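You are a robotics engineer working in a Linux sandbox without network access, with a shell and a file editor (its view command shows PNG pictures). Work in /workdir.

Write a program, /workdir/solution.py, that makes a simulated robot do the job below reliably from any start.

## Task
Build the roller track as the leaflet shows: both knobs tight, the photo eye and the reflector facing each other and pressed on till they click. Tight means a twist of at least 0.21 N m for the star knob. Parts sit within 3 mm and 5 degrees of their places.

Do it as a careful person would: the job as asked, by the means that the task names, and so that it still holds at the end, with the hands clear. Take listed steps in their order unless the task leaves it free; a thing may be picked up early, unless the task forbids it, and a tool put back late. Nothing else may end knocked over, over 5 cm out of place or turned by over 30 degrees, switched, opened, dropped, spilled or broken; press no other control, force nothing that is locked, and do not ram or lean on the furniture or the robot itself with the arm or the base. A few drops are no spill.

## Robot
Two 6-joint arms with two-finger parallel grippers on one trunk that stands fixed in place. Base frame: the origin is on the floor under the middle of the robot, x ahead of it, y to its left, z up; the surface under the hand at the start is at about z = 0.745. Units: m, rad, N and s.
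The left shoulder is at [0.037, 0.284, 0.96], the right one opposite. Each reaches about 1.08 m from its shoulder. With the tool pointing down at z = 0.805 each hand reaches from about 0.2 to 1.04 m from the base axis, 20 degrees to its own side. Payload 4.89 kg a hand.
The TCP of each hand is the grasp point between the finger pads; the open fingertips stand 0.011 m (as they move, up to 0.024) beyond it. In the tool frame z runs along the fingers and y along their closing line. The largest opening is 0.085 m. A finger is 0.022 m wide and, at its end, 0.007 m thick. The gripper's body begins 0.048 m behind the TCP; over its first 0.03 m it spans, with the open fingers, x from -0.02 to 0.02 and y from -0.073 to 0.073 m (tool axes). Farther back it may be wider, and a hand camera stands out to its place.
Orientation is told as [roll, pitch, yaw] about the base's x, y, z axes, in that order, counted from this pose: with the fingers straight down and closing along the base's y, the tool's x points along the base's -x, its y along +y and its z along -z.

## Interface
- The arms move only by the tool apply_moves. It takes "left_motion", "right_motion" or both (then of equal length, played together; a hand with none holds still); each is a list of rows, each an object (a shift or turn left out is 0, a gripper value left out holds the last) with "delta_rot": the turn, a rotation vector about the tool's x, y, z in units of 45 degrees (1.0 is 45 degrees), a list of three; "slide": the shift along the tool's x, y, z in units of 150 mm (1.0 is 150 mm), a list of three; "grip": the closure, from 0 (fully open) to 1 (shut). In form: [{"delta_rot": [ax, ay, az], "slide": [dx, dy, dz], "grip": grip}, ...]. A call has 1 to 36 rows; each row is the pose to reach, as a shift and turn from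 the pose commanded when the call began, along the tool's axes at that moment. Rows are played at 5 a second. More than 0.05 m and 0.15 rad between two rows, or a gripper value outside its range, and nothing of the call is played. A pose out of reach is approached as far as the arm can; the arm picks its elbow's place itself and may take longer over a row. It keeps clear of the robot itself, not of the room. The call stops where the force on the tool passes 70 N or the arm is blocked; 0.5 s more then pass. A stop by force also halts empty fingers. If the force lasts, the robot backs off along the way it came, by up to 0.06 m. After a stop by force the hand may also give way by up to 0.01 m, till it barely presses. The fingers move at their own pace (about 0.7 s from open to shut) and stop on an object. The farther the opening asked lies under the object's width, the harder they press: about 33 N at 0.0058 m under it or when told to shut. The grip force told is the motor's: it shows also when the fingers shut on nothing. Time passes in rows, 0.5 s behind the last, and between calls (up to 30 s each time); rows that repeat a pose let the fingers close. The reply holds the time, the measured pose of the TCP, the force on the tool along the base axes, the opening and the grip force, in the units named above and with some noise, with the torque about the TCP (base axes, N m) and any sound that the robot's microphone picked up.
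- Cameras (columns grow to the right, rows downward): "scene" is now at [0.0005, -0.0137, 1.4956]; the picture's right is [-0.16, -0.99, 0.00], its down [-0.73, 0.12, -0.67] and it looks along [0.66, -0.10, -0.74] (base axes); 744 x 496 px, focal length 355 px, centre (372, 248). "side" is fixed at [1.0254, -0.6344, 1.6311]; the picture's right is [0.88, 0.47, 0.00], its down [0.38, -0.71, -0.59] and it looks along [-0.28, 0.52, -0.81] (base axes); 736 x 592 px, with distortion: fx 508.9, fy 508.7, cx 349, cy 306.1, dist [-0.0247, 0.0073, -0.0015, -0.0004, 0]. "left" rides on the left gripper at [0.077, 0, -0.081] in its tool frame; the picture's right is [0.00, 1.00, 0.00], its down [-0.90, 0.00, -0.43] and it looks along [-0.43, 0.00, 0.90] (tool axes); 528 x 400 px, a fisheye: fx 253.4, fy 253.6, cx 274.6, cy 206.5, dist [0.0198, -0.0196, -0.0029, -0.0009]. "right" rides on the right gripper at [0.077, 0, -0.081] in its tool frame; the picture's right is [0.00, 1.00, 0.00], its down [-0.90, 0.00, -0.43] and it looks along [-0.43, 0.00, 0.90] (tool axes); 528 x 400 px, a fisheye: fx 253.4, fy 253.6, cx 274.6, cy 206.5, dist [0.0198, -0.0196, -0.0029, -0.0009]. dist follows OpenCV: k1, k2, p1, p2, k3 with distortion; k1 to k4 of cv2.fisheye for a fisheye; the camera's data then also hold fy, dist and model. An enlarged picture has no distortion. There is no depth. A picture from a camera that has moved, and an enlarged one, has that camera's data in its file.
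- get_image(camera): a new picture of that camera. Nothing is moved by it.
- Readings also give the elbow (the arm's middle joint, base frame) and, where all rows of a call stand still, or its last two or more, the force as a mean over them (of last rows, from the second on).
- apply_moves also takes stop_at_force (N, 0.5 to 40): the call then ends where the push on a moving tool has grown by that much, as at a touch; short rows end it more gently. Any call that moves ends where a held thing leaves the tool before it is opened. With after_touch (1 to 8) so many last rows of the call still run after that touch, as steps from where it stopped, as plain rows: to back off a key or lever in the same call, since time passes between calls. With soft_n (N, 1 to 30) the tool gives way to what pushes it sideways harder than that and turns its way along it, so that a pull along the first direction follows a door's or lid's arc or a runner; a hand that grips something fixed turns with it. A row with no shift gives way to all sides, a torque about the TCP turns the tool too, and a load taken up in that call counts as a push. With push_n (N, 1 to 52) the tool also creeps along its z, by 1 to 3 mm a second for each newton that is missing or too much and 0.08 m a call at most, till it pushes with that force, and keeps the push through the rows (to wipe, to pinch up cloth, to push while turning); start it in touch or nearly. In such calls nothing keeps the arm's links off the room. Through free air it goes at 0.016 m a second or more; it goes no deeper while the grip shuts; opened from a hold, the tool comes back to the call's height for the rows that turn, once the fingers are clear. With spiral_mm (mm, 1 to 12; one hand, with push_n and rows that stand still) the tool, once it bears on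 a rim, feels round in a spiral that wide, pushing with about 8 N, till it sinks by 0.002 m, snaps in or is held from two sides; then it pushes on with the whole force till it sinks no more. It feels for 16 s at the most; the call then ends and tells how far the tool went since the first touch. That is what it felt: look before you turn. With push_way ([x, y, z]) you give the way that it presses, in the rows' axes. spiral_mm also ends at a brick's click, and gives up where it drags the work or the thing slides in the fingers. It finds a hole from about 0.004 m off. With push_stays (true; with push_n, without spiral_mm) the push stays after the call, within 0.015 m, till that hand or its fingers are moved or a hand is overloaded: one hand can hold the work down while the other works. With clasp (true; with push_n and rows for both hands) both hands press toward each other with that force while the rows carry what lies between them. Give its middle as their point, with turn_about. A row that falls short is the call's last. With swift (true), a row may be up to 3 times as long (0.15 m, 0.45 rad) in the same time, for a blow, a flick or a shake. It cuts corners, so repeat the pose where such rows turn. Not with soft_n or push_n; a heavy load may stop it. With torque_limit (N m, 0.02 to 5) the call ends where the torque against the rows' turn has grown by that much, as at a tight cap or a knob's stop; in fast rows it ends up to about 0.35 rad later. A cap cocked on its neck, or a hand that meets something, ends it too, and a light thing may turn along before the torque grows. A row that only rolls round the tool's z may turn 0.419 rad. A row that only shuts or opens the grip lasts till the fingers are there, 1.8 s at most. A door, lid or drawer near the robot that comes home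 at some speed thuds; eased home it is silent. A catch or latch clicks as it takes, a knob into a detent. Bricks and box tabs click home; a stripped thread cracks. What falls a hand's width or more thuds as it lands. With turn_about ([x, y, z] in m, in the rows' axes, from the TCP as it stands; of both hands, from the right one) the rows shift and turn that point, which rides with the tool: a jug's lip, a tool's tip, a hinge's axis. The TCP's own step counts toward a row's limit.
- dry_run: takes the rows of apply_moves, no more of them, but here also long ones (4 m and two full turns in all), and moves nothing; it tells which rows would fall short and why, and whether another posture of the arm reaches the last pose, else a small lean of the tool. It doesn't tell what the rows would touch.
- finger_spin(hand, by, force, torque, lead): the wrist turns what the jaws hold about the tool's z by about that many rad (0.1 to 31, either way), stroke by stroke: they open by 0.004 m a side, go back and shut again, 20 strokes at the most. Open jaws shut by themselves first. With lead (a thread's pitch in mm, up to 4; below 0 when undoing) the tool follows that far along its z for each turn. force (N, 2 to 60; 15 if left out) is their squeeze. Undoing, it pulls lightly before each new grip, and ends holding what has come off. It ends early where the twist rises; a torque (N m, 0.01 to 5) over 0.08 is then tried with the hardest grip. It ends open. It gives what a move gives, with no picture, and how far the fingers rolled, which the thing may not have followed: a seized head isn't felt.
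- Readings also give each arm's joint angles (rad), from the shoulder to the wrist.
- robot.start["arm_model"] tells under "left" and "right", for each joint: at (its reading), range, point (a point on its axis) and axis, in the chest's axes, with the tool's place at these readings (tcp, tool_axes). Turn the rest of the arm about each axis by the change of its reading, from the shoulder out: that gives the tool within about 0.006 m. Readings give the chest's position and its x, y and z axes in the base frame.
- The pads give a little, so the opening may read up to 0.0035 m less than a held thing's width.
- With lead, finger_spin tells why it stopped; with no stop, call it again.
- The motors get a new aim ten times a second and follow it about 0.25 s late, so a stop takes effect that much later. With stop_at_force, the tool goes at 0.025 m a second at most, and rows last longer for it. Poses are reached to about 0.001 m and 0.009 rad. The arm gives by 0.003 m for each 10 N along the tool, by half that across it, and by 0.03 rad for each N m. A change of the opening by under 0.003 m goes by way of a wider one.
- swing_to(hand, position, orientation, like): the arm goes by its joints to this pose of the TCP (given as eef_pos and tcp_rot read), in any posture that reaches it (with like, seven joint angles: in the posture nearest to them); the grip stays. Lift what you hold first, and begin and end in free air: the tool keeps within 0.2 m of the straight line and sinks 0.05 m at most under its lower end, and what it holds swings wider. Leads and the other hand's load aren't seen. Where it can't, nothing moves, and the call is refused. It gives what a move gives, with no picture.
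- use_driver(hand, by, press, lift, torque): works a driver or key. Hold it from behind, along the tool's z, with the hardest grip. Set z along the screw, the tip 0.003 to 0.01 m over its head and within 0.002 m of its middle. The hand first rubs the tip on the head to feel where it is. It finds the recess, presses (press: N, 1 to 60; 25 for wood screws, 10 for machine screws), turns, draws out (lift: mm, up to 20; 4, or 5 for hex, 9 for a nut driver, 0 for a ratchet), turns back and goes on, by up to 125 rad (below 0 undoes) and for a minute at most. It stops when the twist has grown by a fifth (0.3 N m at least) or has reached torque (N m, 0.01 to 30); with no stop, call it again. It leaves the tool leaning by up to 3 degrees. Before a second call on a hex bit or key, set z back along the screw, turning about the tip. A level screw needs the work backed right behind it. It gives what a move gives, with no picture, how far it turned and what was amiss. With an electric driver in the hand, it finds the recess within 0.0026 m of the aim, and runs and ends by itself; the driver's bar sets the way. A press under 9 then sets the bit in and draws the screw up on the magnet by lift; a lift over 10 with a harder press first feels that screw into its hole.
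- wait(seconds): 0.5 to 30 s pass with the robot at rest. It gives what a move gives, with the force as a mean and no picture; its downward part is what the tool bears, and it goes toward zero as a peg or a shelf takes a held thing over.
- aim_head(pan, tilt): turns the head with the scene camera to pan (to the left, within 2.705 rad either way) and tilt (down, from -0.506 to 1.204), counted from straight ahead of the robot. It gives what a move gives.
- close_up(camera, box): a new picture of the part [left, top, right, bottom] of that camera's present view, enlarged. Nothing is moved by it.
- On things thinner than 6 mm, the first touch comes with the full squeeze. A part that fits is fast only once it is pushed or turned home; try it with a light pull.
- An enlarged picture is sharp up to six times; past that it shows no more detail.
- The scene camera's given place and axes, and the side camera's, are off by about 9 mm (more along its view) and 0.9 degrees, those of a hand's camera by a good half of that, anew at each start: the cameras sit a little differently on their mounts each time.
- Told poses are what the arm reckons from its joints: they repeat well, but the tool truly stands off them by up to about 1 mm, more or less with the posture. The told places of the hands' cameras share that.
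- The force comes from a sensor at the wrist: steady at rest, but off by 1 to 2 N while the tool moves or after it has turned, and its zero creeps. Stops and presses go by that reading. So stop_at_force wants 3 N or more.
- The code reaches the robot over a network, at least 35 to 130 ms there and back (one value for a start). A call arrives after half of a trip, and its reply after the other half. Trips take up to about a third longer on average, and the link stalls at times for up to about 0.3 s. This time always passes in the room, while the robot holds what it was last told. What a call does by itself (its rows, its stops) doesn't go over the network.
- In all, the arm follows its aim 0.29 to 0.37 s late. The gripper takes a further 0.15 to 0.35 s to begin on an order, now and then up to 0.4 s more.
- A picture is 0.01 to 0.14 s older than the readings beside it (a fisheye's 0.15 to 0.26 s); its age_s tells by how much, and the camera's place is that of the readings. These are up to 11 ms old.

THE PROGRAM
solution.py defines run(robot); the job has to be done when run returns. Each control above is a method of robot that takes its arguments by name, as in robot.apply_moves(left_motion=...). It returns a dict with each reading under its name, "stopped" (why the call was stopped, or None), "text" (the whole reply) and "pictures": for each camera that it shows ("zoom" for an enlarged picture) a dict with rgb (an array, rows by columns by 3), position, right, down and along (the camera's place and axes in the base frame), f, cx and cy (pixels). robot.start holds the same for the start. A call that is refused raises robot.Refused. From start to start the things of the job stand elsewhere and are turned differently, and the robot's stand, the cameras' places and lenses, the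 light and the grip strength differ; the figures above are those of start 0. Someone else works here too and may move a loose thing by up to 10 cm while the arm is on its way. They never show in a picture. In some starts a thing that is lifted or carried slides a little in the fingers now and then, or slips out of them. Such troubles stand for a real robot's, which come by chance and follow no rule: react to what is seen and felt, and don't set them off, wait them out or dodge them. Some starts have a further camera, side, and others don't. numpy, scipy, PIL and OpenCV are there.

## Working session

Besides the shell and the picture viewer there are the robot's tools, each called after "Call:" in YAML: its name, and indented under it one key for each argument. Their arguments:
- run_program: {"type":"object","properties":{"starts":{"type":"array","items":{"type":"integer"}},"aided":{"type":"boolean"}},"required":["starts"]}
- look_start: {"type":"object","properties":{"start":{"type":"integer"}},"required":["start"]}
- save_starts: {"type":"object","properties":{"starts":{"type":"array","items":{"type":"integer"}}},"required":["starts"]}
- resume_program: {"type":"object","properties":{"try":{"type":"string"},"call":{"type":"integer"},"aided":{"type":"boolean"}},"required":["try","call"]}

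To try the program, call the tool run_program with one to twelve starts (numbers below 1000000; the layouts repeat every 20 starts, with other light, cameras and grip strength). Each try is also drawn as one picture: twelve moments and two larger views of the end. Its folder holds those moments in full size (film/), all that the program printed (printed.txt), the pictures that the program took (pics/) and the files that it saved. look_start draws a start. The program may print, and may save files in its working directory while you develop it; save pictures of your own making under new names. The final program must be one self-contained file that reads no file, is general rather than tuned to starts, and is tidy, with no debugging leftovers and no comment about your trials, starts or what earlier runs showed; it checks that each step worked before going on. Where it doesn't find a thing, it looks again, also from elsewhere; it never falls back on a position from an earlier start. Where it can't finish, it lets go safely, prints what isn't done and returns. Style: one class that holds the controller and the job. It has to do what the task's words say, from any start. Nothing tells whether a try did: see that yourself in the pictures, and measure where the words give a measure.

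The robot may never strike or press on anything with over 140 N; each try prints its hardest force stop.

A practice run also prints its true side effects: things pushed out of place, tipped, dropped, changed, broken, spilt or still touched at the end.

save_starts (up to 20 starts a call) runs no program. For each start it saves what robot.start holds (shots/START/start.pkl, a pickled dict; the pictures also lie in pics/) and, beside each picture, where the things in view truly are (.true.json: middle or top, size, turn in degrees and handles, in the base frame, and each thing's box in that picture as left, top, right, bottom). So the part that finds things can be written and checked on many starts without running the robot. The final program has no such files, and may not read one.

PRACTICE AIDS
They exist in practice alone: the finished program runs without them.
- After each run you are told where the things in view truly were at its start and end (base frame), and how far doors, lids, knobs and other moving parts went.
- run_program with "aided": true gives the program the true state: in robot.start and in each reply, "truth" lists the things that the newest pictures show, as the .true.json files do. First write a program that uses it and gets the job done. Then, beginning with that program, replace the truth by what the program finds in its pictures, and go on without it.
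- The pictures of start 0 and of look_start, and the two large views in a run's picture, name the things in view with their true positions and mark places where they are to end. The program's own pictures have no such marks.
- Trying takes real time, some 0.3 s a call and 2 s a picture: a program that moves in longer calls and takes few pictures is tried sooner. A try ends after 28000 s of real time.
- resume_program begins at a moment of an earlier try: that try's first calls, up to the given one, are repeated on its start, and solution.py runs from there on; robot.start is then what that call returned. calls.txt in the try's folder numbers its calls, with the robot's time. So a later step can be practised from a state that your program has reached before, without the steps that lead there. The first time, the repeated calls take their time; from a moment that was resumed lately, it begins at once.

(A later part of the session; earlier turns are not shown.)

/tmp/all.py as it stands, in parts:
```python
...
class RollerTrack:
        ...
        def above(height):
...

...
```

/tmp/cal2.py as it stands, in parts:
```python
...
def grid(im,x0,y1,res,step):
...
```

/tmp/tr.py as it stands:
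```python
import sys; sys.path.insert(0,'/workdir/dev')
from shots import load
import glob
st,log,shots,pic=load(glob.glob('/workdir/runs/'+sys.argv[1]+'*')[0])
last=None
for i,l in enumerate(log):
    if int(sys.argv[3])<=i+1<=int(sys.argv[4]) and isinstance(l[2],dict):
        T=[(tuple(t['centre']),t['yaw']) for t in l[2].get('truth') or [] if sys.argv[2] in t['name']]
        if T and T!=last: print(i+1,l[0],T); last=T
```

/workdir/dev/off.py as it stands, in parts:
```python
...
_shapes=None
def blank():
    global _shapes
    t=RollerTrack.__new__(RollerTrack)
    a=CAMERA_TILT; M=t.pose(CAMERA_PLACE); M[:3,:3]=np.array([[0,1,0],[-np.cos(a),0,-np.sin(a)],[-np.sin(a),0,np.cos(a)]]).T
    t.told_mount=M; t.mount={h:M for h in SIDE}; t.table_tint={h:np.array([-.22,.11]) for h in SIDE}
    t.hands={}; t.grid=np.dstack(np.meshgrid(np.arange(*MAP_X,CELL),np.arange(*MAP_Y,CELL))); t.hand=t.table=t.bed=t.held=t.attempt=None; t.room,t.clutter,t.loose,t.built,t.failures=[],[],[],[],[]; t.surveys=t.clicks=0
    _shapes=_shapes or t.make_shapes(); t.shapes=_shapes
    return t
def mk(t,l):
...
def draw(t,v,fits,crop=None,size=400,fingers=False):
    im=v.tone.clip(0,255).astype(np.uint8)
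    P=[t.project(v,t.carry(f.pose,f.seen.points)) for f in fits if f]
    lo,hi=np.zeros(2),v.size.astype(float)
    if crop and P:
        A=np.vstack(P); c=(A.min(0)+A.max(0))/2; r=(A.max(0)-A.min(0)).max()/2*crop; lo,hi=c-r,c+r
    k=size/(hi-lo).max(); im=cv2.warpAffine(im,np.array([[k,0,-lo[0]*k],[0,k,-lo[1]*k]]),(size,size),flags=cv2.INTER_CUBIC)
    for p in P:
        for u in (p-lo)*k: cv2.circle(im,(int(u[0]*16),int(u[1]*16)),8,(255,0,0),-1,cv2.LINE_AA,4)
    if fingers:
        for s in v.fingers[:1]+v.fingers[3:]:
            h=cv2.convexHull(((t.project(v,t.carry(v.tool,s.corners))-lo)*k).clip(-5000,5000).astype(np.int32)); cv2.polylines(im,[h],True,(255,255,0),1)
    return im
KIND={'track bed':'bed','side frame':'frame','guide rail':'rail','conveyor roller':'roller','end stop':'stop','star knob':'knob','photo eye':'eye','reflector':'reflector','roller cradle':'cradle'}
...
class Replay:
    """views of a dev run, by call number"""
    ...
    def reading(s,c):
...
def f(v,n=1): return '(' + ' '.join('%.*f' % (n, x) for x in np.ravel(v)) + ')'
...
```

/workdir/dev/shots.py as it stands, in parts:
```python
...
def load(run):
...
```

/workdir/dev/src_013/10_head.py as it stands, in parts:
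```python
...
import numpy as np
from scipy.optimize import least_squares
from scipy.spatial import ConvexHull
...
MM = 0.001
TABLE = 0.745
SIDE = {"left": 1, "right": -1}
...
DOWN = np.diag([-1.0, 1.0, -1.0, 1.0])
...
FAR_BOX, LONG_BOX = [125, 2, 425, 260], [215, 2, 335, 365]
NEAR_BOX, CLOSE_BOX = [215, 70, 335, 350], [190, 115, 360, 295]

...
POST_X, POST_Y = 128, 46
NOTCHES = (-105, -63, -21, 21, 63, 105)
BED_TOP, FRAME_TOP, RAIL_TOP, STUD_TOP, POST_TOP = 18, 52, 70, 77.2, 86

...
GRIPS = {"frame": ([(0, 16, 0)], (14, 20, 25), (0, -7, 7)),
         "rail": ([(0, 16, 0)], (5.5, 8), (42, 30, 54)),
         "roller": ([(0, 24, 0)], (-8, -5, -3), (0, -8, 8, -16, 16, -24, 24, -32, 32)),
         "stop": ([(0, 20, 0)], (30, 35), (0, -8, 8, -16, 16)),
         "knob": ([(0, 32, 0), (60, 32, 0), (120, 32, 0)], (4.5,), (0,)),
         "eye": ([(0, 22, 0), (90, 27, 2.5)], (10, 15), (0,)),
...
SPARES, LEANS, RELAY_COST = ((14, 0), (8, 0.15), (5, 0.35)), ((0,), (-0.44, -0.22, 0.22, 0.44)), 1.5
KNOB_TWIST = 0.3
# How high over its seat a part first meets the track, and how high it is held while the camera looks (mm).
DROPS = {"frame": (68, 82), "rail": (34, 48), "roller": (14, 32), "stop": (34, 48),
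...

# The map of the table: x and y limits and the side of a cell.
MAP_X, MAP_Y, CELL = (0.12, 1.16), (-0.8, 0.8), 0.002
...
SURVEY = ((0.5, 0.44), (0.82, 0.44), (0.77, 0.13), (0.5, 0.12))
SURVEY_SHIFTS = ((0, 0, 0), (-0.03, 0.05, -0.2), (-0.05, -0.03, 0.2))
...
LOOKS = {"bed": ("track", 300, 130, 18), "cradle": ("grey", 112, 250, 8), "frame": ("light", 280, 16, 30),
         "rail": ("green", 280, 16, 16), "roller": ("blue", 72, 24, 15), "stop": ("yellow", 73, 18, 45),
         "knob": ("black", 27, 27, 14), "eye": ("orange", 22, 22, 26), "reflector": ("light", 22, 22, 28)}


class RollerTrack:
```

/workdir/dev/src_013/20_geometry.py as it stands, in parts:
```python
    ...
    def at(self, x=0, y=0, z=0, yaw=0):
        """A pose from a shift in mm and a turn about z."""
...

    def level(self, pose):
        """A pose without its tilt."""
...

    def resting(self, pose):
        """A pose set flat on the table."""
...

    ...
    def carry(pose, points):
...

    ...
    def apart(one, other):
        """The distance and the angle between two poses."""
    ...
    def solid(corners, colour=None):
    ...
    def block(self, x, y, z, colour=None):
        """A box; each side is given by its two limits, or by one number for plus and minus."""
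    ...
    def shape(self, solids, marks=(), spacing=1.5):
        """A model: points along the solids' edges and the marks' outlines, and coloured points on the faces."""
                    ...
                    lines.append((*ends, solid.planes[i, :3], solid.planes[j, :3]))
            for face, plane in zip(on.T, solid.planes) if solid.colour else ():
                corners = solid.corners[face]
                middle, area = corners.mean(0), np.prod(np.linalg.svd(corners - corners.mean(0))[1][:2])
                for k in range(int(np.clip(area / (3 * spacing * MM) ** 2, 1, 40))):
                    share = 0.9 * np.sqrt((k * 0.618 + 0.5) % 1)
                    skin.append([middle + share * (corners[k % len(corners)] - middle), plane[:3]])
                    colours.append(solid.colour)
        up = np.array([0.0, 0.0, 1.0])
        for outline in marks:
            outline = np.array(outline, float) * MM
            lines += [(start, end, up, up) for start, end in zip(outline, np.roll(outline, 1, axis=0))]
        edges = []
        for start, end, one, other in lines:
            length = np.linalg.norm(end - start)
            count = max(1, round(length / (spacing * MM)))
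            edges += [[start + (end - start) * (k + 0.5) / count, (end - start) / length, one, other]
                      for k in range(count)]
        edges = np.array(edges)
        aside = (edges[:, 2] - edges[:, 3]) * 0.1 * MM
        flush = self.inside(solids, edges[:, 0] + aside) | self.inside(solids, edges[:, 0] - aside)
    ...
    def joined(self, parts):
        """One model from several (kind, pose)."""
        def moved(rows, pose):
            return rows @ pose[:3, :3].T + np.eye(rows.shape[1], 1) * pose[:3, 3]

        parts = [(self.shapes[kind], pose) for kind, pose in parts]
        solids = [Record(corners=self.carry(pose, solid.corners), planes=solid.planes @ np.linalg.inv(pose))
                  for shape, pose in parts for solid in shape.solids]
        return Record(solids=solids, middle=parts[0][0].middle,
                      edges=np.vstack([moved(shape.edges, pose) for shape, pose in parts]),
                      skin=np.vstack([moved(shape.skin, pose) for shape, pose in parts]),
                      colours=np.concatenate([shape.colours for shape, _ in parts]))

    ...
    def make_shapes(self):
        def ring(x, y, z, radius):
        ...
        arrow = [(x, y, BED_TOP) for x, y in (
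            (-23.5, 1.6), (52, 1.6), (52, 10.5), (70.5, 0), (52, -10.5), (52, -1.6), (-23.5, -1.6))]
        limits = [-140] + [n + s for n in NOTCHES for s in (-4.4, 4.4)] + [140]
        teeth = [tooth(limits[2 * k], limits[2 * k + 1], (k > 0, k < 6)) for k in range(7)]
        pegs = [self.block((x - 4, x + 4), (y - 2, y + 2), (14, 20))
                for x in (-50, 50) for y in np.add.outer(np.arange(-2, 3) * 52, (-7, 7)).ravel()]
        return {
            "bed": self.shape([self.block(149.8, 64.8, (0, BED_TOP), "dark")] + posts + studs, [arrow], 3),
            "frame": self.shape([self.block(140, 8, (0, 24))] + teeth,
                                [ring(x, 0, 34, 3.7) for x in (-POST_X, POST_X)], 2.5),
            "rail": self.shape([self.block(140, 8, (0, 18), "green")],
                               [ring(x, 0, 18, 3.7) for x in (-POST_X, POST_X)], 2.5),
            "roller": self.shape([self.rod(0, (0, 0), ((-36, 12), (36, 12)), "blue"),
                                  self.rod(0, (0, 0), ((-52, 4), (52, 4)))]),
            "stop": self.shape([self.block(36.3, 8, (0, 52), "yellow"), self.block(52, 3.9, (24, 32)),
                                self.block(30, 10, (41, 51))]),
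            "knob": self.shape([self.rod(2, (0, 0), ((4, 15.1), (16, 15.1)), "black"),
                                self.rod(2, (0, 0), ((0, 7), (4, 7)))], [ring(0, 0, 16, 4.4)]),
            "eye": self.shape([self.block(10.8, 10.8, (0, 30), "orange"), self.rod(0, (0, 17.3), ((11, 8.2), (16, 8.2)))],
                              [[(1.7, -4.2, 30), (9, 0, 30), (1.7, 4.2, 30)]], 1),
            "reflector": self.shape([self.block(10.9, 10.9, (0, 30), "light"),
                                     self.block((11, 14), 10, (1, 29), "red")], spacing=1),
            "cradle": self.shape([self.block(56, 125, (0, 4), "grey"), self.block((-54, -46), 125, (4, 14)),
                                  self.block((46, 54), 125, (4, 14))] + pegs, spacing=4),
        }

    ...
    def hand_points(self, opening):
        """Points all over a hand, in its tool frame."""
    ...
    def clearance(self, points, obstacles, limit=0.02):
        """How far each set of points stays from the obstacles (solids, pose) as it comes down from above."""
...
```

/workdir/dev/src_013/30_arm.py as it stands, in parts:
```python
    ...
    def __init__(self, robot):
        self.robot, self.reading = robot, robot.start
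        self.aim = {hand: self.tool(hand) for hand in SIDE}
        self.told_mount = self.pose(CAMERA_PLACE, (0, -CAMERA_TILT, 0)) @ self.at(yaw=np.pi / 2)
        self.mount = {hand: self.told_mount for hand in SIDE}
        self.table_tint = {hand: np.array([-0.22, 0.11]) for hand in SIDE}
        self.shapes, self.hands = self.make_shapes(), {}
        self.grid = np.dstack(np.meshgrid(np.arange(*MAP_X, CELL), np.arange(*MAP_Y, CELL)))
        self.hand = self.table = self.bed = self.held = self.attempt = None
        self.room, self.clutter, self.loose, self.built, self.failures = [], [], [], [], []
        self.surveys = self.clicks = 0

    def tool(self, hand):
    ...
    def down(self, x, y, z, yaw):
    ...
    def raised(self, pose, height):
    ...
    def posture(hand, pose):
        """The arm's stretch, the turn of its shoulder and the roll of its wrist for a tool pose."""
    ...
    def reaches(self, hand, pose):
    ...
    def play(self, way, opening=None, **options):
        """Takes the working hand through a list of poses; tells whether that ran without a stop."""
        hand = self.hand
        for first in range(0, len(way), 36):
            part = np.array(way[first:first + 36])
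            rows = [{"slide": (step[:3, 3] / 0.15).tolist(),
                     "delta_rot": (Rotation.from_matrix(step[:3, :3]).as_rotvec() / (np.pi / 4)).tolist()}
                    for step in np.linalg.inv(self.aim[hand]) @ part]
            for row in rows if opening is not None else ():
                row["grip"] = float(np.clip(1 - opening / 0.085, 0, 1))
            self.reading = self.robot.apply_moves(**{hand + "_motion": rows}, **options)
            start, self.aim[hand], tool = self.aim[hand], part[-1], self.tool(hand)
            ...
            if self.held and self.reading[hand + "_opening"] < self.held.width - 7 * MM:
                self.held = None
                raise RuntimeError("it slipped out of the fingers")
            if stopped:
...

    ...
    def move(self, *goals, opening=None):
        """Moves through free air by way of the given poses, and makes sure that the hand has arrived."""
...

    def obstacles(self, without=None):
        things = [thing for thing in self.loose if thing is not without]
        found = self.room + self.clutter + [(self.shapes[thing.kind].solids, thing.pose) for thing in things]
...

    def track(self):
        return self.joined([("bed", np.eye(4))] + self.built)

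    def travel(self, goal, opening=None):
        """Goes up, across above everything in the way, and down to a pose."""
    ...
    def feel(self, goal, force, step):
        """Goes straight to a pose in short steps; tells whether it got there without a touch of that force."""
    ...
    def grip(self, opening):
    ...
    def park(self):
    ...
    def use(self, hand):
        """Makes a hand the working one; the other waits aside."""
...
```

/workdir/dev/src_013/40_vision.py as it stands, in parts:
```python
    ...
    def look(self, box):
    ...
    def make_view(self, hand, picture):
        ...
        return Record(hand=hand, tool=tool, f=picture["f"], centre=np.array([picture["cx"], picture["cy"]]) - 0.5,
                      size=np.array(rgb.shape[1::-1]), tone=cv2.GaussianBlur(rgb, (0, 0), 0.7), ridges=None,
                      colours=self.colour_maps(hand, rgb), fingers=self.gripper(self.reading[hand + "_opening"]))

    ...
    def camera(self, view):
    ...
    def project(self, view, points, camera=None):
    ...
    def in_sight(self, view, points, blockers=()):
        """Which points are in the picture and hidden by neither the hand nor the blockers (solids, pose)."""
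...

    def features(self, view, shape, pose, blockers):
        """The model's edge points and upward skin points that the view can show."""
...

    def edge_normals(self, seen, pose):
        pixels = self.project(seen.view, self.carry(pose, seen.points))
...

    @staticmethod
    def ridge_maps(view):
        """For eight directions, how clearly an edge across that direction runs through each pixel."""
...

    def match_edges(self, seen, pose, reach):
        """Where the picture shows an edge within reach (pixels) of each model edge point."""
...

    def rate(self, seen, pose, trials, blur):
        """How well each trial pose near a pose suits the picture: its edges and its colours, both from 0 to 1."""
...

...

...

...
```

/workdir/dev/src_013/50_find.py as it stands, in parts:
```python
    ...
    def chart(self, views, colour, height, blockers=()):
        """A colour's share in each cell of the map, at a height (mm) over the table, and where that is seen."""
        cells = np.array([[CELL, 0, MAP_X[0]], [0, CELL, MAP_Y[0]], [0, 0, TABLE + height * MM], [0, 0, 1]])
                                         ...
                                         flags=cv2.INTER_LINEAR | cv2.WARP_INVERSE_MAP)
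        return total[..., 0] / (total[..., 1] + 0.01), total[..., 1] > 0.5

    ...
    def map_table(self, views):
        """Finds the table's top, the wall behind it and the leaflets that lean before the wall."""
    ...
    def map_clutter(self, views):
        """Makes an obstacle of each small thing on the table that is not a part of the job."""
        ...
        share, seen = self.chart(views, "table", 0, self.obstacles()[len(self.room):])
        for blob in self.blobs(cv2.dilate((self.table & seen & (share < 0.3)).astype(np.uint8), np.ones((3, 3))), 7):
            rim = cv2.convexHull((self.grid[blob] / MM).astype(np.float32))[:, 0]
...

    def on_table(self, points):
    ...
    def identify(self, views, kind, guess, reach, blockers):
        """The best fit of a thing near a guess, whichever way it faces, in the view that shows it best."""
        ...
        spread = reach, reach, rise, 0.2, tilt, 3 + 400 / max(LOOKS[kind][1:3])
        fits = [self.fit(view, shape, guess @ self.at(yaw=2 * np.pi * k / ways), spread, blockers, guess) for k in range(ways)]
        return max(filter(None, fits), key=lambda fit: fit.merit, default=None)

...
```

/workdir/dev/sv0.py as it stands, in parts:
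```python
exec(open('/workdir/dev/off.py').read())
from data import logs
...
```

```bash
cd /workdir && python3 - <<'EOF'
import re
p='src/40_vision.py'; s=open(p).read()
a=s.index('    def features(self'); b=s.index('    def edge_normals')
s=s[:a]+'''    def features(self, views, shape, pose, blockers):
        """For each view that shows enough of a model: the edge points and the upward skin points in sight."""
        blockers, sights = [(shape.solids, pose), *blockers], []
        bend = np.einsum("nj,nj->n", shape.edges[:, 2], shape.edges[:, 3])
        for view in views:
            eye = (np.linalg.inv(pose) @ self.camera(view))[:3, 3]
            facing = np.einsum("nkj,nj->nk", shape.edges[:, 2:], eye - shape.edges[:, 0]) > 0
            edges = shape.edges[np.where((bend > 0.8) & (bend < 0.999), facing[:, 0] != facing[:, 1], facing.any(1))]
            edges = edges[self.in_sight(view, self.carry(pose, edges[:, 0]), blockers)]
            rays = eye - shape.skin[:, 0]
            shown = np.einsum("nj,nj->n", shape.skin[:, 1], rays) > 0.35 * np.linalg.norm(rays, axis=1)
            shown &= shape.skin[:, 1] @ pose[2, :3] > (0.3 if "light" in shape.colours else -0.3)
            shown &= self.in_sight(view, self.carry(pose, shape.skin[:, 0]), blockers)
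            sights.append(Record(view=view, points=edges[:, 0], along=edges[:, 1], skin=shape.skin[shown, 0],
                                 colours=shape.colours[shown]))
        return [seen for seen in sights if len(seen.points) >= 12]

'''+s[b:]
a=s.index('    @staticmethod\n    def ridge_maps'); b=s.index('    def match_edges')
s=s[:a]+'''    def ridge_maps(self, view, blur):
        """For eight directions, how clearly an edge across it runs through each pixel, or within so many of it."""
        if blur and blur not in view.ridges:
            disc = cv2.getStructuringElement(cv2.MORPH_ELLIPSE, (2 * blur + 1,) * 2)
            view.ridges[blur] = np.array([cv2.GaussianBlur(cv2.dilate(ridge, disc), (0, 0), blur / 2 + 0.25)
                                          for ridge in self.ridge_maps(view, 0)])
        elif blur not in view.ridges:
            roots = np.sqrt(view.tone + 10)
            dx, dy = cv2.Sobel(roots, -1, 1, 0, scale=1 / 8), cv2.Sobel(roots, -1, 0, 1, scale=1 / 8)
            slopes = np.array([np.linalg.norm(dx * np.cos(angle) + dy * np.sin(angle), axis=2)
                               for angle in np.arange(8) * np.pi / 8])
            clear = np.maximum(slopes - np.roll(slopes, 4, axis=0) - 0.03, 0)
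            view.ridges[0] = (255 * clear / (clear + 0.25)).astype(np.uint8)
        return view.ridges[blur]

'''+s[b:]
s=s.replace('ridges=None,','ridges={},')
a=s.index('    def rate(self')
s=s[:a]+'''    def rate(self, sights, pose, trials, blur):
        """How well each trial pose near a pose suits the pictures: its edges and its colours, both from 0 to 1."""
        def cells(view, points):
            pixels = np.rint(self.project(view, self.carry(trials, points))).astype(int)
            return pixels[..., 1].clip(0, view.size[1] - 1), pixels[..., 0].clip(0, view.size[0] - 1)

        edges, shares = [], []
        stride = 1 + len(trials) * sum(len(seen.points) for seen in sights) // 400000
        for seen in sights:
            view, normals = seen.view, self.edge_normals(seen, pose)[1][::stride]
            direction = np.rint(np.arctan2(normals[:, 1], normals[:, 0]) * 8 / np.pi).astype(int) % 8
            edges.append(self.ridge_maps(view, int(blur))[(direction, *cells(view, seen.points[::stride]))])
            shares += [view.colours[colour][cells(view, seen.skin[seen.colours == colour])] for colour in set(seen.colours)]
        return np.hstack(edges).mean(1) / 255, np.hstack(shares).mean(1) if shares else np.zeros(len(trials))

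    def fit(self, views, shape, guess, spread, blockers=(), axes=None):
        """The model's pose in some views, within a spread (three shifts in mm, three turns in degrees, along the
        base's or the given axes) of a guess, with how well its edges and colours suit; None if out of sight."""
        spread = np.r_[np.multiply(spread[:3], MM), np.radians(spread[3:])]
        frame = self.pose(self.carry(guess, shape.middle)[0])
        frame[:3, :3] = np.eye(3) if axes is None else axes[:3, :3]
        rest = np.linalg.inv(frame) @ guess

        def moved(step):
            return frame @ self.pose(step[..., :3] * spread[:3], step[..., 3:] * spread[3:]) @ rest

        def pixels_near(sights, step, size):
            nearby = moved(step + size * np.eye(7, 6, -1))
            return np.hstack([self.project(seen.view, self.carry(nearby, seen.points)) for seen in sights])

        def refine(step):
            sights = self.features(views, shape, moved(step), blockers)
            if not sights:
                return None
            for reach in (3, 2, 2, 1.5):
                matches = [self.match_edges(seen, moved(step), reach) for seen in sights]
                found, normals, weight = map(np.concatenate, zip(*matches))
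                for _ in range(3):
                    off = ((pixels_near(sights, step, 1e-3) - found) * normals).sum(-1)
                    slope = (off[1:] - off[0]) / 1e-3
                    trust = slope * weight / (1 + (off[0] * 2.4 / reach) ** 2) ** 2 * min(2, 400 / len(weight))
                    firmness = trust @ slope.T + 4 * np.eye(6)
                    step = step - np.linalg.solve(firmness, trust @ off[0] + 4 * step)
            pose = moved(step)
            (edge,), (colour,) = self.rate(sights, pose, pose[None], 0)
            merit = np.mean(weight / (1 + (off[0] / 0.7) ** 2)) + 0.5 * edge + 0.2 * colour - 0.01 * step @ step
            return Record(pose=pose, edge=edge, colour=colour, merit=merit, sights=sights, count=len(weight),
                          step=step, firmness=firmness)

        random, steps, width = np.random.default_rng(0), np.zeros((1, 6)), np.ones(6)
        for _ in range(6):
            sights = self.features(views, shape, moved(steps[0]), blockers)
            if not sights:
                return None
            nearby = pixels_near(sights, steps[0], 1)
            sweep = np.linalg.norm(nearby[1:] - nearby[0], axis=-1).mean(1)
            trials = steps[random.integers(len(steps), size=1500)] + random.uniform(-1, 1, (1500, 6)) * width
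            steps, blur = np.vstack([steps, trials]).clip(-1.2, 1.2), (sweep * width).max() / 7
            edge, colour = self.rate(sights, moved(steps[0]), moved(steps), blur)
            steps = steps[np.argsort(-(edge + 0.5 * colour - 0.01 * (steps ** 2).sum(1)))[:30]]
            width = np.minimum(width, 3.2 * blur / (sweep + 1e-9))
            if blur < 1:
                break
        distinct = [steps[0]]
        for step in steps[1:]:
            if min(np.abs((step - other) * sweep).max() for other in distinct) > 2.5:
                distinct.append(step)
        best = self.best_of(map(refine, distinct[:3] + [np.zeros(6)]))
        if best is None:
            return None
        sizes, ways = np.linalg.eigh(best.firmness / np.outer(sweep + 1, sweep + 1))
        weakest = ways[:, np.argmax(np.abs(ways).T @ sweep / sizes ** 0.5)] / (sweep + 1)
        return self.best_of([best] + [refine(best.step + shift * weakest) for shift in (-7, 7)])

    @staticmethod
    def best_of(fits):
        return max(filter(None, fits), key=lambda fit: fit.merit, default=None)
'''
open(p,'w').write(s)
EOF
sleep 420; cat /tmp/r1.txt /tmp/r2.txt
```

```text
rail: the fingers met something
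013_start21 32
roller: it slipped out of the fingers
knob: the knob is not between the fingers
013_start22 33
frame: it slipped out of the fingers
frame: the frame sits askew in the fingers
frame: it slipped out of the fingers
frame: it slipped out of the fingers
frame: no frame is found within reach
frame: no frame is found within reach
Not done: frame, roller, roller, roller, roller, roller, stop, rail, rail, knob, knob, eye, reflector
013_start24 13
knob: the knob is not between the fingers
knob: the bed is not in sight
013_start25 33
013_start27 34
knob: the knob is not between the fingers
013_start28 33
013_start30 34
roller: it slipped out of the fingers
rail: it slipped out of the fingers
013_start31 34
stop: the stop does not go into its place
rail: the fingers met something
013_start32 39
roller: the roller does not sit in its place
roller: the roller does not go into its place
roller: the roller is not between the fingers
roller: the roller does not go into its place
roller: the roller does not go into its place
roller: it slipped out of the fingers
Not done: roller, roller, roller, stop, rail, rail, knob, knob, eye, reflector
013_start34 27
```

```bash
cd /workdir && for s in 22 25 28 21 32; do grep -B7 -E "^! pick RuntimeError\('the (knob is not between|fingers met)" runs/013_start$s/dev.txt | grep -v "fit \|> pick" | cut -c1-150; done > /tmp/o.txt; cat /tmp/o.txt
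```

```text
plan knob right (649.1 21.3 745.0)(-0.00 0.00 3.28) (0.0 0.0 27.7)(90.00 -155.88 -0.00) o46 c0.10 
  #231 r   (648.9 20.8 108.0) F(2.4 -1.2 1.6) T(0.15 0.31 -0.04) o46.0 g0 
  #233 r   (649.7 20.7 62.5) F(2.6 -0.9 1.8) T(0.09 0.35 -0.06) o46.0 g0 
  #234 r  {'stop_at_force': 8} (649.6 20.3 27.6) F(0.0 0.3 0.0) T(-0.04 0.01 0.01) o46.0 g0 
  #235 r   (649.6 20.3 27.7) F(0.0 0.3 0.1) T(-0.04 0.00 0.00) o0.0 g34 
! pick RuntimeError('the knob is not between the fingers')
plan knob right (794.6 69.1 745.0)(0.00 0.00 2.90) (0.0 0.0 27.7)(90.00 155.88 0.00) o46 c0.10 
  #210 r   (794.8 69.3 107.5) F(-0.6 -0.1 -1.3) T(-0.03 -0.10 0.01) o45.9 g0 
  #212 r   (793.7 69.4 62.9) F(-0.3 -0.4 -1.3) T(0.02 -0.07 -0.01) o45.9 g0 
  #213 r  {'stop_at_force': 8} (793.8 69.1 28.4) F(0.1 0.4 -0.2) T(-0.05 0.03 0.00) o45.9 g0 
  #214 r   (793.9 69.3 27.6) F(-0.1 0.3 -0.1) T(-0.03 0.00 0.00) o0.0 g22 
! pick RuntimeError('the knob is not between the fingers')
plan knob right (670.6 14.1 745.0)(-0.00 0.00 21.16) (0.0 0.0 27.7)(0.00 180.00 0.00) o46 c0.10 
  #221 r   (670.8 13.8 108.0) F(0.3 -0.4 0.0) T(0.03 0.05 0.02) o46.5 g0 
  #223 r   (670.6 13.4 62.5) F(0.5 -0.7 -0.1) T(0.09 0.04 0.01) o46.5 g0 
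  #224 r  {'stop_at_force': 8} (670.5 13.3 27.5) F(-0.1 -0.2 0.3) T(0.03 0.01 0.01) o46.5 g0 
  #225 r   (670.5 13.3 27.5) F(-0.1 0.0 0.3) T(0.02 0.00 0.01) o0.0 g36 
! pick RuntimeError('the knob is not between the fingers')
  #192 l   (622.7 561.5 398.8) F(-0.4 -0.7 -0.7) T(0.20 0.00 -0.03) o23.9 g0 
  #193 l   (401.5 781.3 400.5) F(-1.0 -1.5 -0.6) T(0.43 -0.06 -0.05) o23.9 g0 
  #194 l   (400.9 780.4 404.7) F(-0.7 -1.4 -1.5) T(0.41 0.00 -0.02) o23.9 g0 
  #195 r   (621.6 -365.2 169.5) F(-1.3 0.6 -3.8) T(-0.16 -0.11 0.02) o30.4 g0 
  #197 r   (620.8 -364.6 64.7) F(-1.2 0.0 -4.0) T(-0.10 -0.10 0.02) o30.4 g0 
  #198 r  {'stop_at_force': 8} (620.5 -364.4 41.2) F(-0.1 0.5 1.1) T(-0.03 -0.05 0.00) o30.4 g0 stopped in row 8 (right hand): FORCE
! pick RuntimeError('the fingers met something')
plan rail right (753.0 -196.4 745.0)(-0.01 0.00 175.33) (42.0 -0.0 29.6)(180.00 -0.00 0.00) o30 c-0.09 
  #247 r   (711.9 -192.8 167.6) F(0.0 0.2 -1.1) T(-0.02 0.02 0.02) o30.0 g0 
  #248 r   (711.9 -192.6 168.7) F(0.2 -0.7 -1.2) T(0.11 0.04 0.01) o30.0 g0 
  #250 r   (710.6 -192.8 64.3) F(0.3 -0.6 -0.7) T(0.10 0.05 0.04) o30.0 g0 
  #251 r  {'stop_at_force': 8} (710.6 -192.3 41.3) F(0.0 0.0 1.8) T(-0.03 0.05 -0.01) o30.0 g0 stopped in row 9 (right hand): FORCE
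! pick RuntimeError('the fingers met something')
```

```bash
cd /workdir && python3 /tmp/tr.py 013_start22 knob 228 246; python3 /tmp/tr.py 013_start25 knob 207 226; python3 /tmp/tr.py 013_start28 knob 218 236;  python3 /tmp/tr.py 013_start21 rail 190 210; python3 /tmp/tr.py 013_start32 rail 244 262
```

```text
228 apply_moves [((0.755, 0.331, 0.753), 17.0), ((0.65, 0.021, 0.753), -143.0)]
233 apply_moves [((0.755, 0.331, 0.753), 17.0), ((0.703, 0.005, 0.753), -152.0)]
207 apply_moves [((0.842, 0.218, 0.753), -84.0), ((0.795, 0.069, 0.753), -139.0)]
212 apply_moves [((0.842, 0.218, 0.753), -84.0), ((0.841, 0.124, 0.753), -133.0)]
213 apply_moves [((0.842, 0.218, 0.753), -84.0), ((0.844, 0.128, 0.753), -133.0)]
218 apply_moves [((0.67, 0.014, 0.753), 21.0), ((0.513, -0.155, 0.823), 151.0)]
223 apply_moves [((0.682, -0.065, 0.753), 26.0), ((0.513, -0.155, 0.823), 151.0)]
190 apply_moves [((0.502, -0.154, 0.806), -171.0), ((0.662, -0.369, 0.754), -6.0)]
197 apply_moves [((0.502, -0.154, 0.806), -171.0), ((0.611, -0.348, 0.754), -6.0)]
244 apply_moves [((0.427, 0.11, 0.806), -174.0), ((0.752, -0.197, 0.754), -5.0)]
250 apply_moves [((0.427, 0.11, 0.806), -174.0), ((0.7, -0.164, 0.754), -5.0)]
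251 apply_moves [((0.427, 0.11, 0.806), -174.0), ((0.7, -0.163, 0.754), -5.0)]
252 apply_moves [((0.427, 0.11, 0.806), -174.0), ((0.7, -0.163, 0.754), -4.0)]
```

```bash
cd /workdir && python3 - <<'EOF'
def sub(p,a,b,n=1):
    s=open(p).read(); assert s.count(a)>=1,(p,a); open(p,'w').write(s.replace(a,b) if n==0 else s.replace(a,b,n))
H,G,A='src/10_head.py','src/20_geometry.py','src/30_arm.py'
sub(H,'from scipy.optimize','from scipy import ndimage\nfrom scipy.optimize')
sub(H,'NEAR_BOX, CLOSE_BOX = [215, 70, 335, 350], [190, 115, 360, 295]','NEAR_BOX, CLOSE_BOX, WIDE_BOX = [215, 70, 335, 350], [190, 115, 360, 295], [145, 76, 405, 336]')
sub(H,'''BED_TOP, FRAME_TOP''','''BARS = ("frame", "rail")
BED_TOP, FRAME_TOP''')
s=open(H).read(); a=s.index('# How high over its seat'); b=s.index('# The map of the table')
s=s[:a]+'''# How high over its seat a part is held while the camera looks, where it first meets the track, and below which
# height the track guides it (mm).
SEATS = {"frame": (82, 68, 54), "rail": (48, 34, 20), "roller": (32, 14, 3), "stop": (48, 34, 3),
         "knob": (45, 7, 7.5), "eye": (55, 16, 12), "reflector": (55, 16, 12)}
# The shifts (x and y in mm, yaw in rad) with which a part that has caught feels for its way.
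NUDGES = ((0, 0, 0), (0, 1, 0), (0, -1, 0), (1, 0, 0), (-1, 0, 0), (0, 0, 0.008), (0, 0, -0.008),
          (2, 0, 0), (-2, 0, 0), (0, 2, 0), (0, -2, 0))
# A small part is tipped over by gripping it at one of these leans (rad) and setting it down at the other.
TIPPING = (-np.pi / 6, np.pi / 3)
# Where a long part passes from hand to hand, and how far the left hand then points to the right (rad).
MEETING, MEETING_YAW = (0.72, 0.0, 1.0), 0.54

'''+s[b:]
s=s.replace('''"reflector": ("light", 22, 22, 28)}
''','''"reflector": ("light", 22, 22, 28)}
# The other colours that may be taken for a colour.
ALIKE = {"light": ("grey",), "black": ("dark", "grey"), "orange": ("yellow", "red"), "yellow": ("orange",)}
''')
open(H,'w').write(s)

sub(G,'''        up = np.array([0.0, 0.0, 1.0])
        for outline in marks:
            outline = np.array(outline, float) * MM
''','''        for outline in marks:
            outline = np.array(outline, float) * MM
            up = np.array([0, 0, 1.0 if outline[0, 2] else -1.0])
''')
sub(G,'''planes=solid.planes @ np.linalg.inv(pose))
                  for shape''','''planes=solid.planes @ np.linalg.inv(pose),
                         colour=solid.colour) for shape''')
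sub(G,'''self.block(140, 8, (0, 24))] + teeth,
                                [ring(x, 0, 34, 3.7) for x in (-POST_X, POST_X)], 2.5)''','''self.block(140, 8, (0, 24), "light")] + teeth,
                                [ring(x, 0, z, 3.7) for x in (-POST_X, POST_X) for z in (0, 34)], 2.5)''')
sub(G,'''[ring(x, 0, 18, 3.7) for x in (-POST_X, POST_X)]''','''[ring(x, 0, z, 3.7) for x in (-POST_X, POST_X) for z in (0, 18)]''')
sub(G,'''[[(1.7, -4.2, 30), (9, 0, 30), (1.7, 4.2, 30)]], 1)''','''[[(1.7, -4.2, 30), (9, 0, 30), (1.7, 4.2, 30)], ring(0, 0, 0, 3.7)], 1)''')
sub(G,'''(1, 29), "red")], spacing=1)''','''(1, 29), "red")], [ring(0, 0, 0, 3.7)], 1)''')
sub(G,'''    @staticmethod
    def fingertip(''','''    @staticmethod
    def askew(kind, up):
        """By what angle a part is off standing, given which way is up in its own frame."""
        return np.arccos(np.clip({"roller": np.hypot(up[1], up[2]), "rail": abs(up[2])}.get(kind, up[2]), -1, 1))

    def lie(self, up):
        """The quarter turns that lay a frame's z nearest to a direction."""
        return max(self.quarters, key=lambda turn: turn[:3, 2] @ up + 1e-3 * np.trace(turn))

    def attitudes(self, kind):
        """The quarter turns that give a part all its different looks; a bar keeps its direction."""
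        found = {}
        for turn in sorted(self.quarters, key=lambda turn: -np.trace(turn)):
            x, z = turn[:3, 0], turn[:3, 2]
            looks = {"roller": [abs(x)], "knob": [z], "rail": [abs(z)], "frame": [z], "stop": [abs(x), z]}
            if x[0] or kind not in BARS:
                found.setdefault(tuple(np.ravel(looks.get(kind, [x, z]))), turn)
        return list(found.values())

    def turns(self, kind):
        """The turns about its z that leave a part looking the same."""
        count = {"knob": 6, "eye": 1, "reflector": 1}.get(kind, 2)
        return [self.at(yaw=2 * np.pi * k / count) for k in range(count)]

    @staticmethod
    def fingertip(''')

sub(A,'''        self.hand = self.table = self.bed = self.held = self.attempt = None
        self.room, self.clutter, self.loose, self.built, self.failures = [], [], [], [], []
        self.surveys = self.clicks = 0
''','''        self.quarters = self.pose(np.zeros((24, 3)), Rotation.create_group("O").as_rotvec()).round()
        self.steps, self.holds = self.make_steps(), dict.fromkeys(SIDE)
        self.hand = self.table = self.bed = self.attempt = None
        self.room, self.clutter, self.loose, self.failures = [], [], [], []
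        self.surveys = self.clicks = 0

    @property
    def held(self):
        return self.holds.get(self.hand)
''')
sub(A,'''                self.held = None
                raise''','''                self.holds[hand] = None
                raise''')
sub(A,'''        return self.joined([("bed", np.eye(4))] + self.built)''','''        return self.joined([("bed", np.eye(4))] + [(step.kind, step.place) for step in self.steps if step.done])''')

F='src/50_find.py'
sub(F,'''"""A colour's share in each cell of the map, at a height (mm) over the table, and where that is seen."""''','''"""A colour's share in each cell of the map, at a height (mm) over the table, and in how many views."""''')
sub(F,'total[..., 1] > 0.5','total[..., 1]')
sub(F,'(self.table & seen & (share < 0.3))','(self.table & (seen > 0.5) & (share < 0.3))')
s=open(F).read(); a=s.index('        fits = [self.fit(view, shape, guess @ self.at(yaw=2')
s=s[:a]+'''        return self.best_of(self.fit([view], shape, guess @ self.at(yaw=2 * np.pi * k / ways), spread, blockers, guess)
                            for k in range(ways))

    def find(self, views, kind, count, before, blockers=()):
        """The poses of up to so many standing things of a kind, the surest first; tries also where they were before."""
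        fits = [(self.identify(views, kind, pose, 14 if kind == "bed" else 8, blockers), score)
                for pose, score in self.spots(views, kind, count + 3, blockers) + [(pose, 0.5) for pose in before]]
        found, least = [], 0.3 if kind in ("bed", "cradle") else 0.45
        for fit, _ in sorted((pair for pair in fits if pair[0]), key=lambda pair: -pair[0].merit - pair[1]):
            if fit.edge > least and fit.colour > 0.5 and all(self.apart(fit.pose, pose)[0] > 0.012 for pose in found):
                found.append(fit.pose)
        return found[:count]

    def bodies(self, views, kind, least):
        """The points of each body of a part's colour that so many views show and no known thing accounts for."""
        colour, heights = LOOKS[kind][0], np.arange(4, 100, 6)
        alike = [([solid for solid in solids if solid.colour in (colour, *ALIKE.get(colour, ()))], pose)
                 for solids, pose in self.obstacles()]
        share, seen = np.moveaxis([self.chart(views, colour, height, alike) for height in heights], 1, 0)
        filled = (share > 0.6) & (seen > least - 0.5) & self.table
        labels, count = ndimage.label(ndimage.binary_opening(filled, np.ones((1, 4, 4))))
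        found = []
        for label in np.argsort(-np.bincount(labels.ravel(), minlength=count)[1:])[:12]:
            layer, row, column = np.nonzero(labels == label + 1)
            found.append(np.c_[self.grid[row, column], TABLE + heights[layer] * MM])
        return found

    def look_from(self, goal, box):
        """A view from a tool pose, or from as near to it as the working hand reaches."""
        for _ in range(200):
            if not self.reaches(self.hand, goal):
                goal[:2, 3] += 0.02 * ((0.45, 0.2 * SIDE[self.hand]) - goal[:2, 3])
        self.travel(goal, opening=0.085)
        return self.look(box)

    def look_around(self, point, distance, box):
        """Slanting views of a point from four sides."""
        def stations(hand):
            ahead = self.posture(hand, self.down(*point, 0))[1]
            back = self.pose(-self.carry(self.told_mount, np.array([0, 0, distance]))[0])
            return [self.down(*point, ahead + yaw) @ back for yaw in np.array([-3, -1, 1, 3]) * np.pi / 4]

        self.use(max(SIDE, key=lambda hand: sum(self.reaches(hand, goal) for goal in stations(hand))
                     + 0.5 * (hand == self.hand) + 0.1 * SIDE[hand] * point[1]))
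        return [self.look_from(goal, box) for goal in stations(self.hand)]

    def recognise(self, views, kind, point):
        """The best fit of a part near a point, however it lies."""
        shape, fits = self.shapes[kind], []
        near = [body for body in self.bodies(views, kind, 2) if np.hypot(*(body - point).T[:2]).min() < 0.06]
        for body in near[:2]:
            middle = np.percentile(body, (2, 98), axis=0).mean(0)
            across = np.linalg.svd((body - middle)[:, :2], full_matrices=False)[2][0]
            slope = np.polyfit(body[:, :2] @ across, body[:, 2], 1)[0] * (LOOKS[kind][1] > 60)
            frame = self.pose(middle, (0, 0, np.arctan2(*across[::-1]))) @ self.pose(turn=(0, -np.arctan(slope), 0))
            spread = (25, 8, 12, 30, 6, 4) if kind in BARS else (12, 12, 12, 25, 25, 20 if LOOKS[kind][1] > 60 else 45)
            fits += [self.fit(views, shape, frame @ turn @ self.pose(-shape.middle), spread, self.obstacles(), frame)
                     for turn in self.attitudes(kind)]
        return max((fit for fit in fits if fit and fit.edge > 0.4 and fit.colour > 0.4),
                   key=lambda fit: np.sqrt(fit.count) * (fit.merit - 0.5), default=None)

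    def examine(self, kind, point):
        """Looks closely for a part near a point. It is a stray unless it stands on the table."""
        views = self.look_around(point, *((0.36, WIDE_BOX) if kind in BARS else (0.25, CLOSE_BOX)))
        fit = self.recognise(views, kind, point)
        if fit:
            height = self.carry(fit.pose, self.shapes[kind].corners)[:, 2].min() - TABLE
            stray = self.askew(kind, fit.pose[2, :3]) > 0.13 or height > (9 if kind == "roller" else 3) * MM
            pose = fit.pose if stray else self.level(fit.pose) if kind == "roller" else self.resting(fit.pose)
            self.loose.append(Record(kind=kind, pose=pose, stray=stray, sure=True))

    def find_parts(self, views):
        """Finds the parts that are still to be built in; those that are new or missing get a closer look."""
        def middle(thing):
            return self.carry(thing.pose, self.shapes[thing.kind].middle)[0]

        known, first = self.loose, not self.clutter and not self.loose and not self.steps[0].done
        built = [(self.shapes[step.kind].solids, self.bed @ step.place) for step in self.steps if step.done]
        wanted = Counter(["cradle"] + [step.kind for step in self.steps if not step.done])
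        self.loose, self.clutter, doubtful = [], [], []
        for kind, count in wanted.items():
            before = [thing.pose for thing in known if thing.kind == kind and thing.sure and not thing.stray]
            for pose in self.find(views, kind, count, before, built):
                sure = first or kind == "cradle" or any(np.hypot(*(pose - old)[:2, 3]) < 0.008 for old in before)
                (self.loose if sure else doubtful).append(Record(kind=kind, pose=pose, stray=False, sure=True))
        for thing in doubtful:
            self.examine(thing.kind, middle(thing))
        for kind in GRIPS:
            def missing():
                return wanted[kind] - sum(thing.kind == kind for thing in self.loose)

            for body in self.bodies(views, kind, 1)[:missing() + 2] if missing() > 0 else ():
                if missing() > 0:
                    self.examine(kind, np.append(body.mean(0)[:2], TABLE + 0.03))
        self.map_clutter(views)

    def survey(self):
        """Looks over the table with both hands, each time from a little elsewhere, and finds what is on it."""
        views, (dx, dy, yaw) = [], SURVEY_SHIFTS[self.surveys % len(SURVEY_SHIFTS)]
        self.surveys += 1
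        for hand in sorted(SIDE, key=lambda hand: hand != self.hand):
            self.use(hand)
            views += [self.look_from(self.down(x + dx, (y + dy) * SIDE[hand], 1.1, yaw * SIDE[hand]), FAR_BOX)
                      for x, y in SURVEY]
        self.map_table(views)
        before = [] if self.bed is None else [self.resting(self.bed)]
        beds = self.find(views, "bed", 1, before)
        if not beds:
            raise RuntimeError("the bed is not in sight")
        self.bed = beds[0] @ self.at(yaw=np.pi * any(beds[0][:3, 0] @ old[:3, 0] < 0 for old in before))
        for hand in sorted(SIDE, key=lambda hand: hand != self.hand):
            if self.mount[hand] is self.told_mount:
                self.use(hand)
                self.calibrate()
        self.map_table(views)
        self.find_parts(views)

    def follow_arrow(self, views):
        """Turns the bed's frame round if the flow arrow's white head shows at its other end."""
        def brightness(pose):
            points = self.carry(pose, np.array(list(product((54, 56, 58), (-5, -3, 3, 5), [BED_TOP]))) * MM)
            pixels = [self.project(view, points)[self.in_sight(view, points)].round().astype(int) for view in views]
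            return np.vstack([view.tone[y, x] for view, (x, y) in zip(views, map(np.transpose, pixels))]).mean()

        self.bed = max(self.bed, self.bed @ self.at(yaw=np.pi), key=brightness)

    def calibrate(self):
        """Finds how the working hand's camera sits on its mount, from views of the bed."""
        hand, shape = self.hand, self.track()
        views = [self.look_from(self.down(*self.bed[:2, 3] + (0.03 * np.cos(yaw), shift + 0.03 * np.sin(yaw)), z, yaw), FAR_BOX)
                 for shift, z, yaw in ((0.1, 1.02, 0), (-0.1, 1.02, 0), (0, 0.95, 1.5), (0, 0.95, -1.5))]
        for spread in ((14, 14, 8, 1.5, 1.5, 3), (3, 3, 3, 0.7, 0.7, 1)):
            fits = [self.fit([view], shape, self.bed, spread) for view in views]
            fits = [fit for fit in fits if fit and fit.edge > 0.3]
            if len(fits) < 3:
                self.mount[hand] = self.told_mount
                raise RuntimeError("the bed is not where it was seen")

            def unpack(values):
                return (self.told_mount @ self.pose(values[:3] * 0.004, values[3:6] * 0.008),
                        self.bed @ self.at(values[6] * 30, values[7] * 30, 0, values[8] * 0.1))

            def misfit(values):
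                mount, bed = unpack(values)
                parts = [values]
                for fit in fits:
                    view, points = fit.sights[0].view, fit.sights[0].points[::fit.count // 12]
                    parts.append((self.project(view, self.carry(bed, points), view.tool @ mount)
                                  - self.project(view, self.carry(fit.pose, points))).ravel())
                return np.concatenate(parts)

            self.bed = self.resting(self.bed)
            self.mount[hand], self.bed = unpack(least_squares(misfit, np.zeros(9), loss="soft_l1").x)
            self.follow_arrow(views)
'''
open(F,'w').write(s)
EOF
cat > src/60_job.py <<'EOF'

    # ------------------------------------------------------------------ planning

    def make_steps(self):
        """What the leaflet shows, in its order: each part's kind and its place on the bed."""
        sides, quarter = (-POST_Y, POST_Y), np.pi / 2
        parts = ([("frame", self.at(0, y, BED_TOP)) for y in sides]
                 + [("roller", self.at(x, 0, BED_TOP + 28, quarter)) for x in NOTCHES[:5]]
                 + [("stop", self.at(NOTCHES[5], 0, BED_TOP, quarter))]
                 + [("rail", self.at(0, y, FRAME_TOP)) for y in sides]
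                 + [("knob", self.at(POST_X, y, RAIL_TOP)) for y in sides]
                 + [("eye", self.at(-POST_X, -POST_Y, RAIL_TOP, quarter)),
                    ("reflector", self.at(-POST_X, POST_Y, RAIL_TOP, -quarter))])
        return [Record(kind=kind, place=place, done=False) for kind, place in parts]

    def grasp(self, width, shift=0, height=0, lean=0):
        """A tool pose from above, with the fingertips at a height and shifted toward the camera's side (mm)."""
        tips = self.at(-shift, 0, height) @ self.pose(turn=(0, lean, 0))
        return tips @ self.at(z=self.fingertip(width * MM) / MM) @ DOWN

    def grasps(self, kind, way, leans):
        """The tool's poses in a standing part's frame for one way of gripping it, and what each costs."""
        (turn, width, middle), (ways, heights, shifts) = way, GRIPS[kind]
        options = list(product((0, 180), enumerate(heights), shifts, leans))
        poses = [self.at(middle, yaw=np.radians(turn + flip)) @ self.grasp(width, shift, height + 11 * abs(np.sin(lean)), lean)
                 for flip, (_, height), shift, lean in options]
        costs = [0.2 * rank + 0.012 * abs(shift - shifts[0]) + abs(lean) + 0.1 * (width - ways[0][1])
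                 for _, (rank, _), shift, lean in options]
        return np.array(poses), np.array(costs)

    def hindrance(self, hand, tools, opening, obstacles, floor=TABLE + 1.5 * MM):
        """What it costs to bring a hand down to each pose: more if crowded or failed before, infinite out of reach."""
        points = self.carry(tools, self.hand_points(opening))
        fine = np.array([self.reaches(hand, tool) and self.reaches(hand, self.raised(tool, 0.09)) for tool in tools])
        fine &= points[..., 2].min(1) > floor
        costs, gaps = np.full(len(tools), np.inf), self.clearance(points[fine], obstacles)
        costs[fine] = np.where(gaps > 0, np.exp(-np.abs(gaps) / 0.003), 1 - gaps / 0.001)
        for failed, tool in self.failures:
            costs += 0.6 * (failed == hand) * np.exp(-np.abs((tools - tool)[:, :3] / (0.3, 0.3, 0.3, 0.01)).max(axis=(1, 2)))
        return costs

    def plan(self, kind, things):
        """The best choice of part, hand, grasp and turn at its place; it leads onward unless the part must move first."""
        place, plans = next(step.place for step in self.steps if step.kind == kind and not step.done), []
        for leans in LEANS:
            for way, hand in product(GRIPS[kind][0], SIDE):
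                (grasps, costs), width = self.grasps(kind, way, leans), way[1] * MM
                turns, placing = [None], [np.full(len(grasps), RELAY_COST)]
                for turn in self.turns(kind) if kind != "knob" or leans == LEANS[0] else ():
                    tools = self.bed @ place @ turn @ grasps
                    facing = tools[:, :3, 0] @ self.bed[:3, 0] * (kind in BARS)
                    hindrance = self.hindrance(hand, tools, width + 4 * MM, self.obstacles(things))
                    placing.append(np.where(hindrance < 1, hindrance / 2, 2 * hindrance) - facing / 4)
                    turns.append(turn)
                for thing, (spare, extra) in product(things, SPARES):
                    tools, opening = self.level(thing.pose) @ grasps, width + spare * MM
                    total = self.hindrance(hand, tools, opening, self.obstacles([thing])) + placing + costs + extra
                    turn, grasp = np.unravel_index(total.argmin(), total.shape)
                    plans.append(Record(thing=thing, hand=hand, grasp=grasps[grasp], width=width, opening=opening,
                                        up=np.array([0, 0, 1]), turn=turns[turn], onward=turn > 0,
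                                        cost=total.min() + 0.1 * (hand != self.hand)))
            best = min(plans, key=lambda plan: plan.cost, default=None)
            if best and best.cost < 0.8:
                break
        return best if best and np.isfinite(best.cost) else None

    def plan_rescue(self, thing):
        """The best way to grip a stray, and which of its sides is up when it is set down; onward if that rights it."""
        shape, lie, plans = self.shapes[thing.kind], self.lie(thing.pose[2, :3]), []
        for quarter, hand, (spare, extra) in product(range(4), SIDE, SPARES):
            box = self.pose(shape.middle) @ lie @ self.at(yaw=quarter * np.pi / 2)
            length, width, height = np.ptp(self.carry(np.linalg.inv(box), shape.corners), axis=0) / MM
            if width > 60:
                continue
            shifts = (0, -12, 12, -24, 24, -40, 40)[:1 + 2 * int(min(length / 45, 3))]
            ways = [(shift, lean, self.grasp(0, lean=lean)[2, :3]) for shift in shifts for lean in (0, -0.44, 0.44)]
            if length > 60:
                ways.append((shifts[-1], 0, np.array([0, SIDE[hand], 0])))
            else:
                ways += [(0, lean, self.grasp(0, lean=after)[2, :3]) for lean, after in (TIPPING, TIPPING[::-1])]
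            options = [Record(thing=thing, hand=hand, width=width * MM, opening=(width + spare) * MM, shift=shift,
                              grasp=box @ self.grasp(width, shift, tips, lean), up=up, handed=bool(up[1]),
                              cost=extra + 0.012 * abs(shift) + 0.04 * (tips + 8))
                       for shift, lean, up in ways for tips in (-8, -4, 0, 4) + (12,) * int(height > 40)]
            tools = thing.pose @ np.array([option.grasp for option in options])
            costs = self.hindrance(hand, tools, (width + spare) * MM, self.obstacles([thing]))
            for option, tool, cost in zip(options, tools, costs):
                option.up = (option.grasp[:3, :3] @ option.up).round()
                gain = self.askew(thing.kind, lie[:3, 2]) - self.askew(thing.kind, option.up)
                option.onward = gain > 1
                option.cost += cost + 0.3 * np.arccos(-tool[2, 2].clip(-1, 1)) - gain + 0.1 * (hand != self.hand)
                plans += [option] if np.isfinite(cost) and (option.onward or option.up @ lie[:3, 2] > 0.5) else []
        return min(plans, key=lambda plan: plan.cost, default=None)

    def free_spot(self):
        """A pose on the table to set the held part down in: clear of everything, and good to fetch it from."""
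        kind, grasp, shape = self.held.kind, np.linalg.inv(self.held.pose), self.shapes[self.held.kind]
        lie, stray = self.lie(self.held.up).T, self.askew(kind, self.held.up) > 1
        height = TABLE - self.carry(lie, shape.corners)[:, 2].min()
        spots = np.array([self.pose((x, y, height), (0, 0, yaw)) for x, y, yaw in product(
            np.arange(0.3, 0.85, 0.03), np.arange(-0.48, 0.49, 0.03), np.arange(8) * np.pi / 4)]) @ lie
        points = self.carry(spots, shape.edges[::12, 0])
        room = self.clearance(points, self.obstacles(), 0.05) * self.on_table(points).all(1)
        ranks = np.hypot(spots[:, 0, 3] - 0.5, spots[:, 1, 3]) - 20 * room
        spots = spots[np.argsort(ranks)[:np.clip(np.count_nonzero(room > 0.012), 1, 1500)]]
        spots = spots[self.hindrance(self.hand, spots @ grasp, self.held.width + 0.01, self.obstacles(), TABLE - 0.01) < 0.1]
        if not len(spots):
            raise RuntimeError("there is no free spot")
        for spot in spots[:60:5]:
            thing = Record(kind=kind, pose=spot)
            plan = self.plan_rescue(thing) if stray else self.plan(kind, [thing])
            if plan and plan.onward:
                return spot
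        return spots[0]

    # ------------------------------------------------------------------ handling a part

    def approach(self, kind):
        """Goes over the best part of a kind and looks closely at it; returns the plan for it."""
        for _ in range(3):
            plan = self.plan(kind, [thing for thing in self.loose if thing.kind == kind])
            if not plan:
                raise RuntimeError(f"no {kind} is found within reach")
            thing, expected = plan.thing, plan.thing.pose
            self.use(plan.hand)
            self.attempt = plan.hand, self.level(expected) @ plan.grasp
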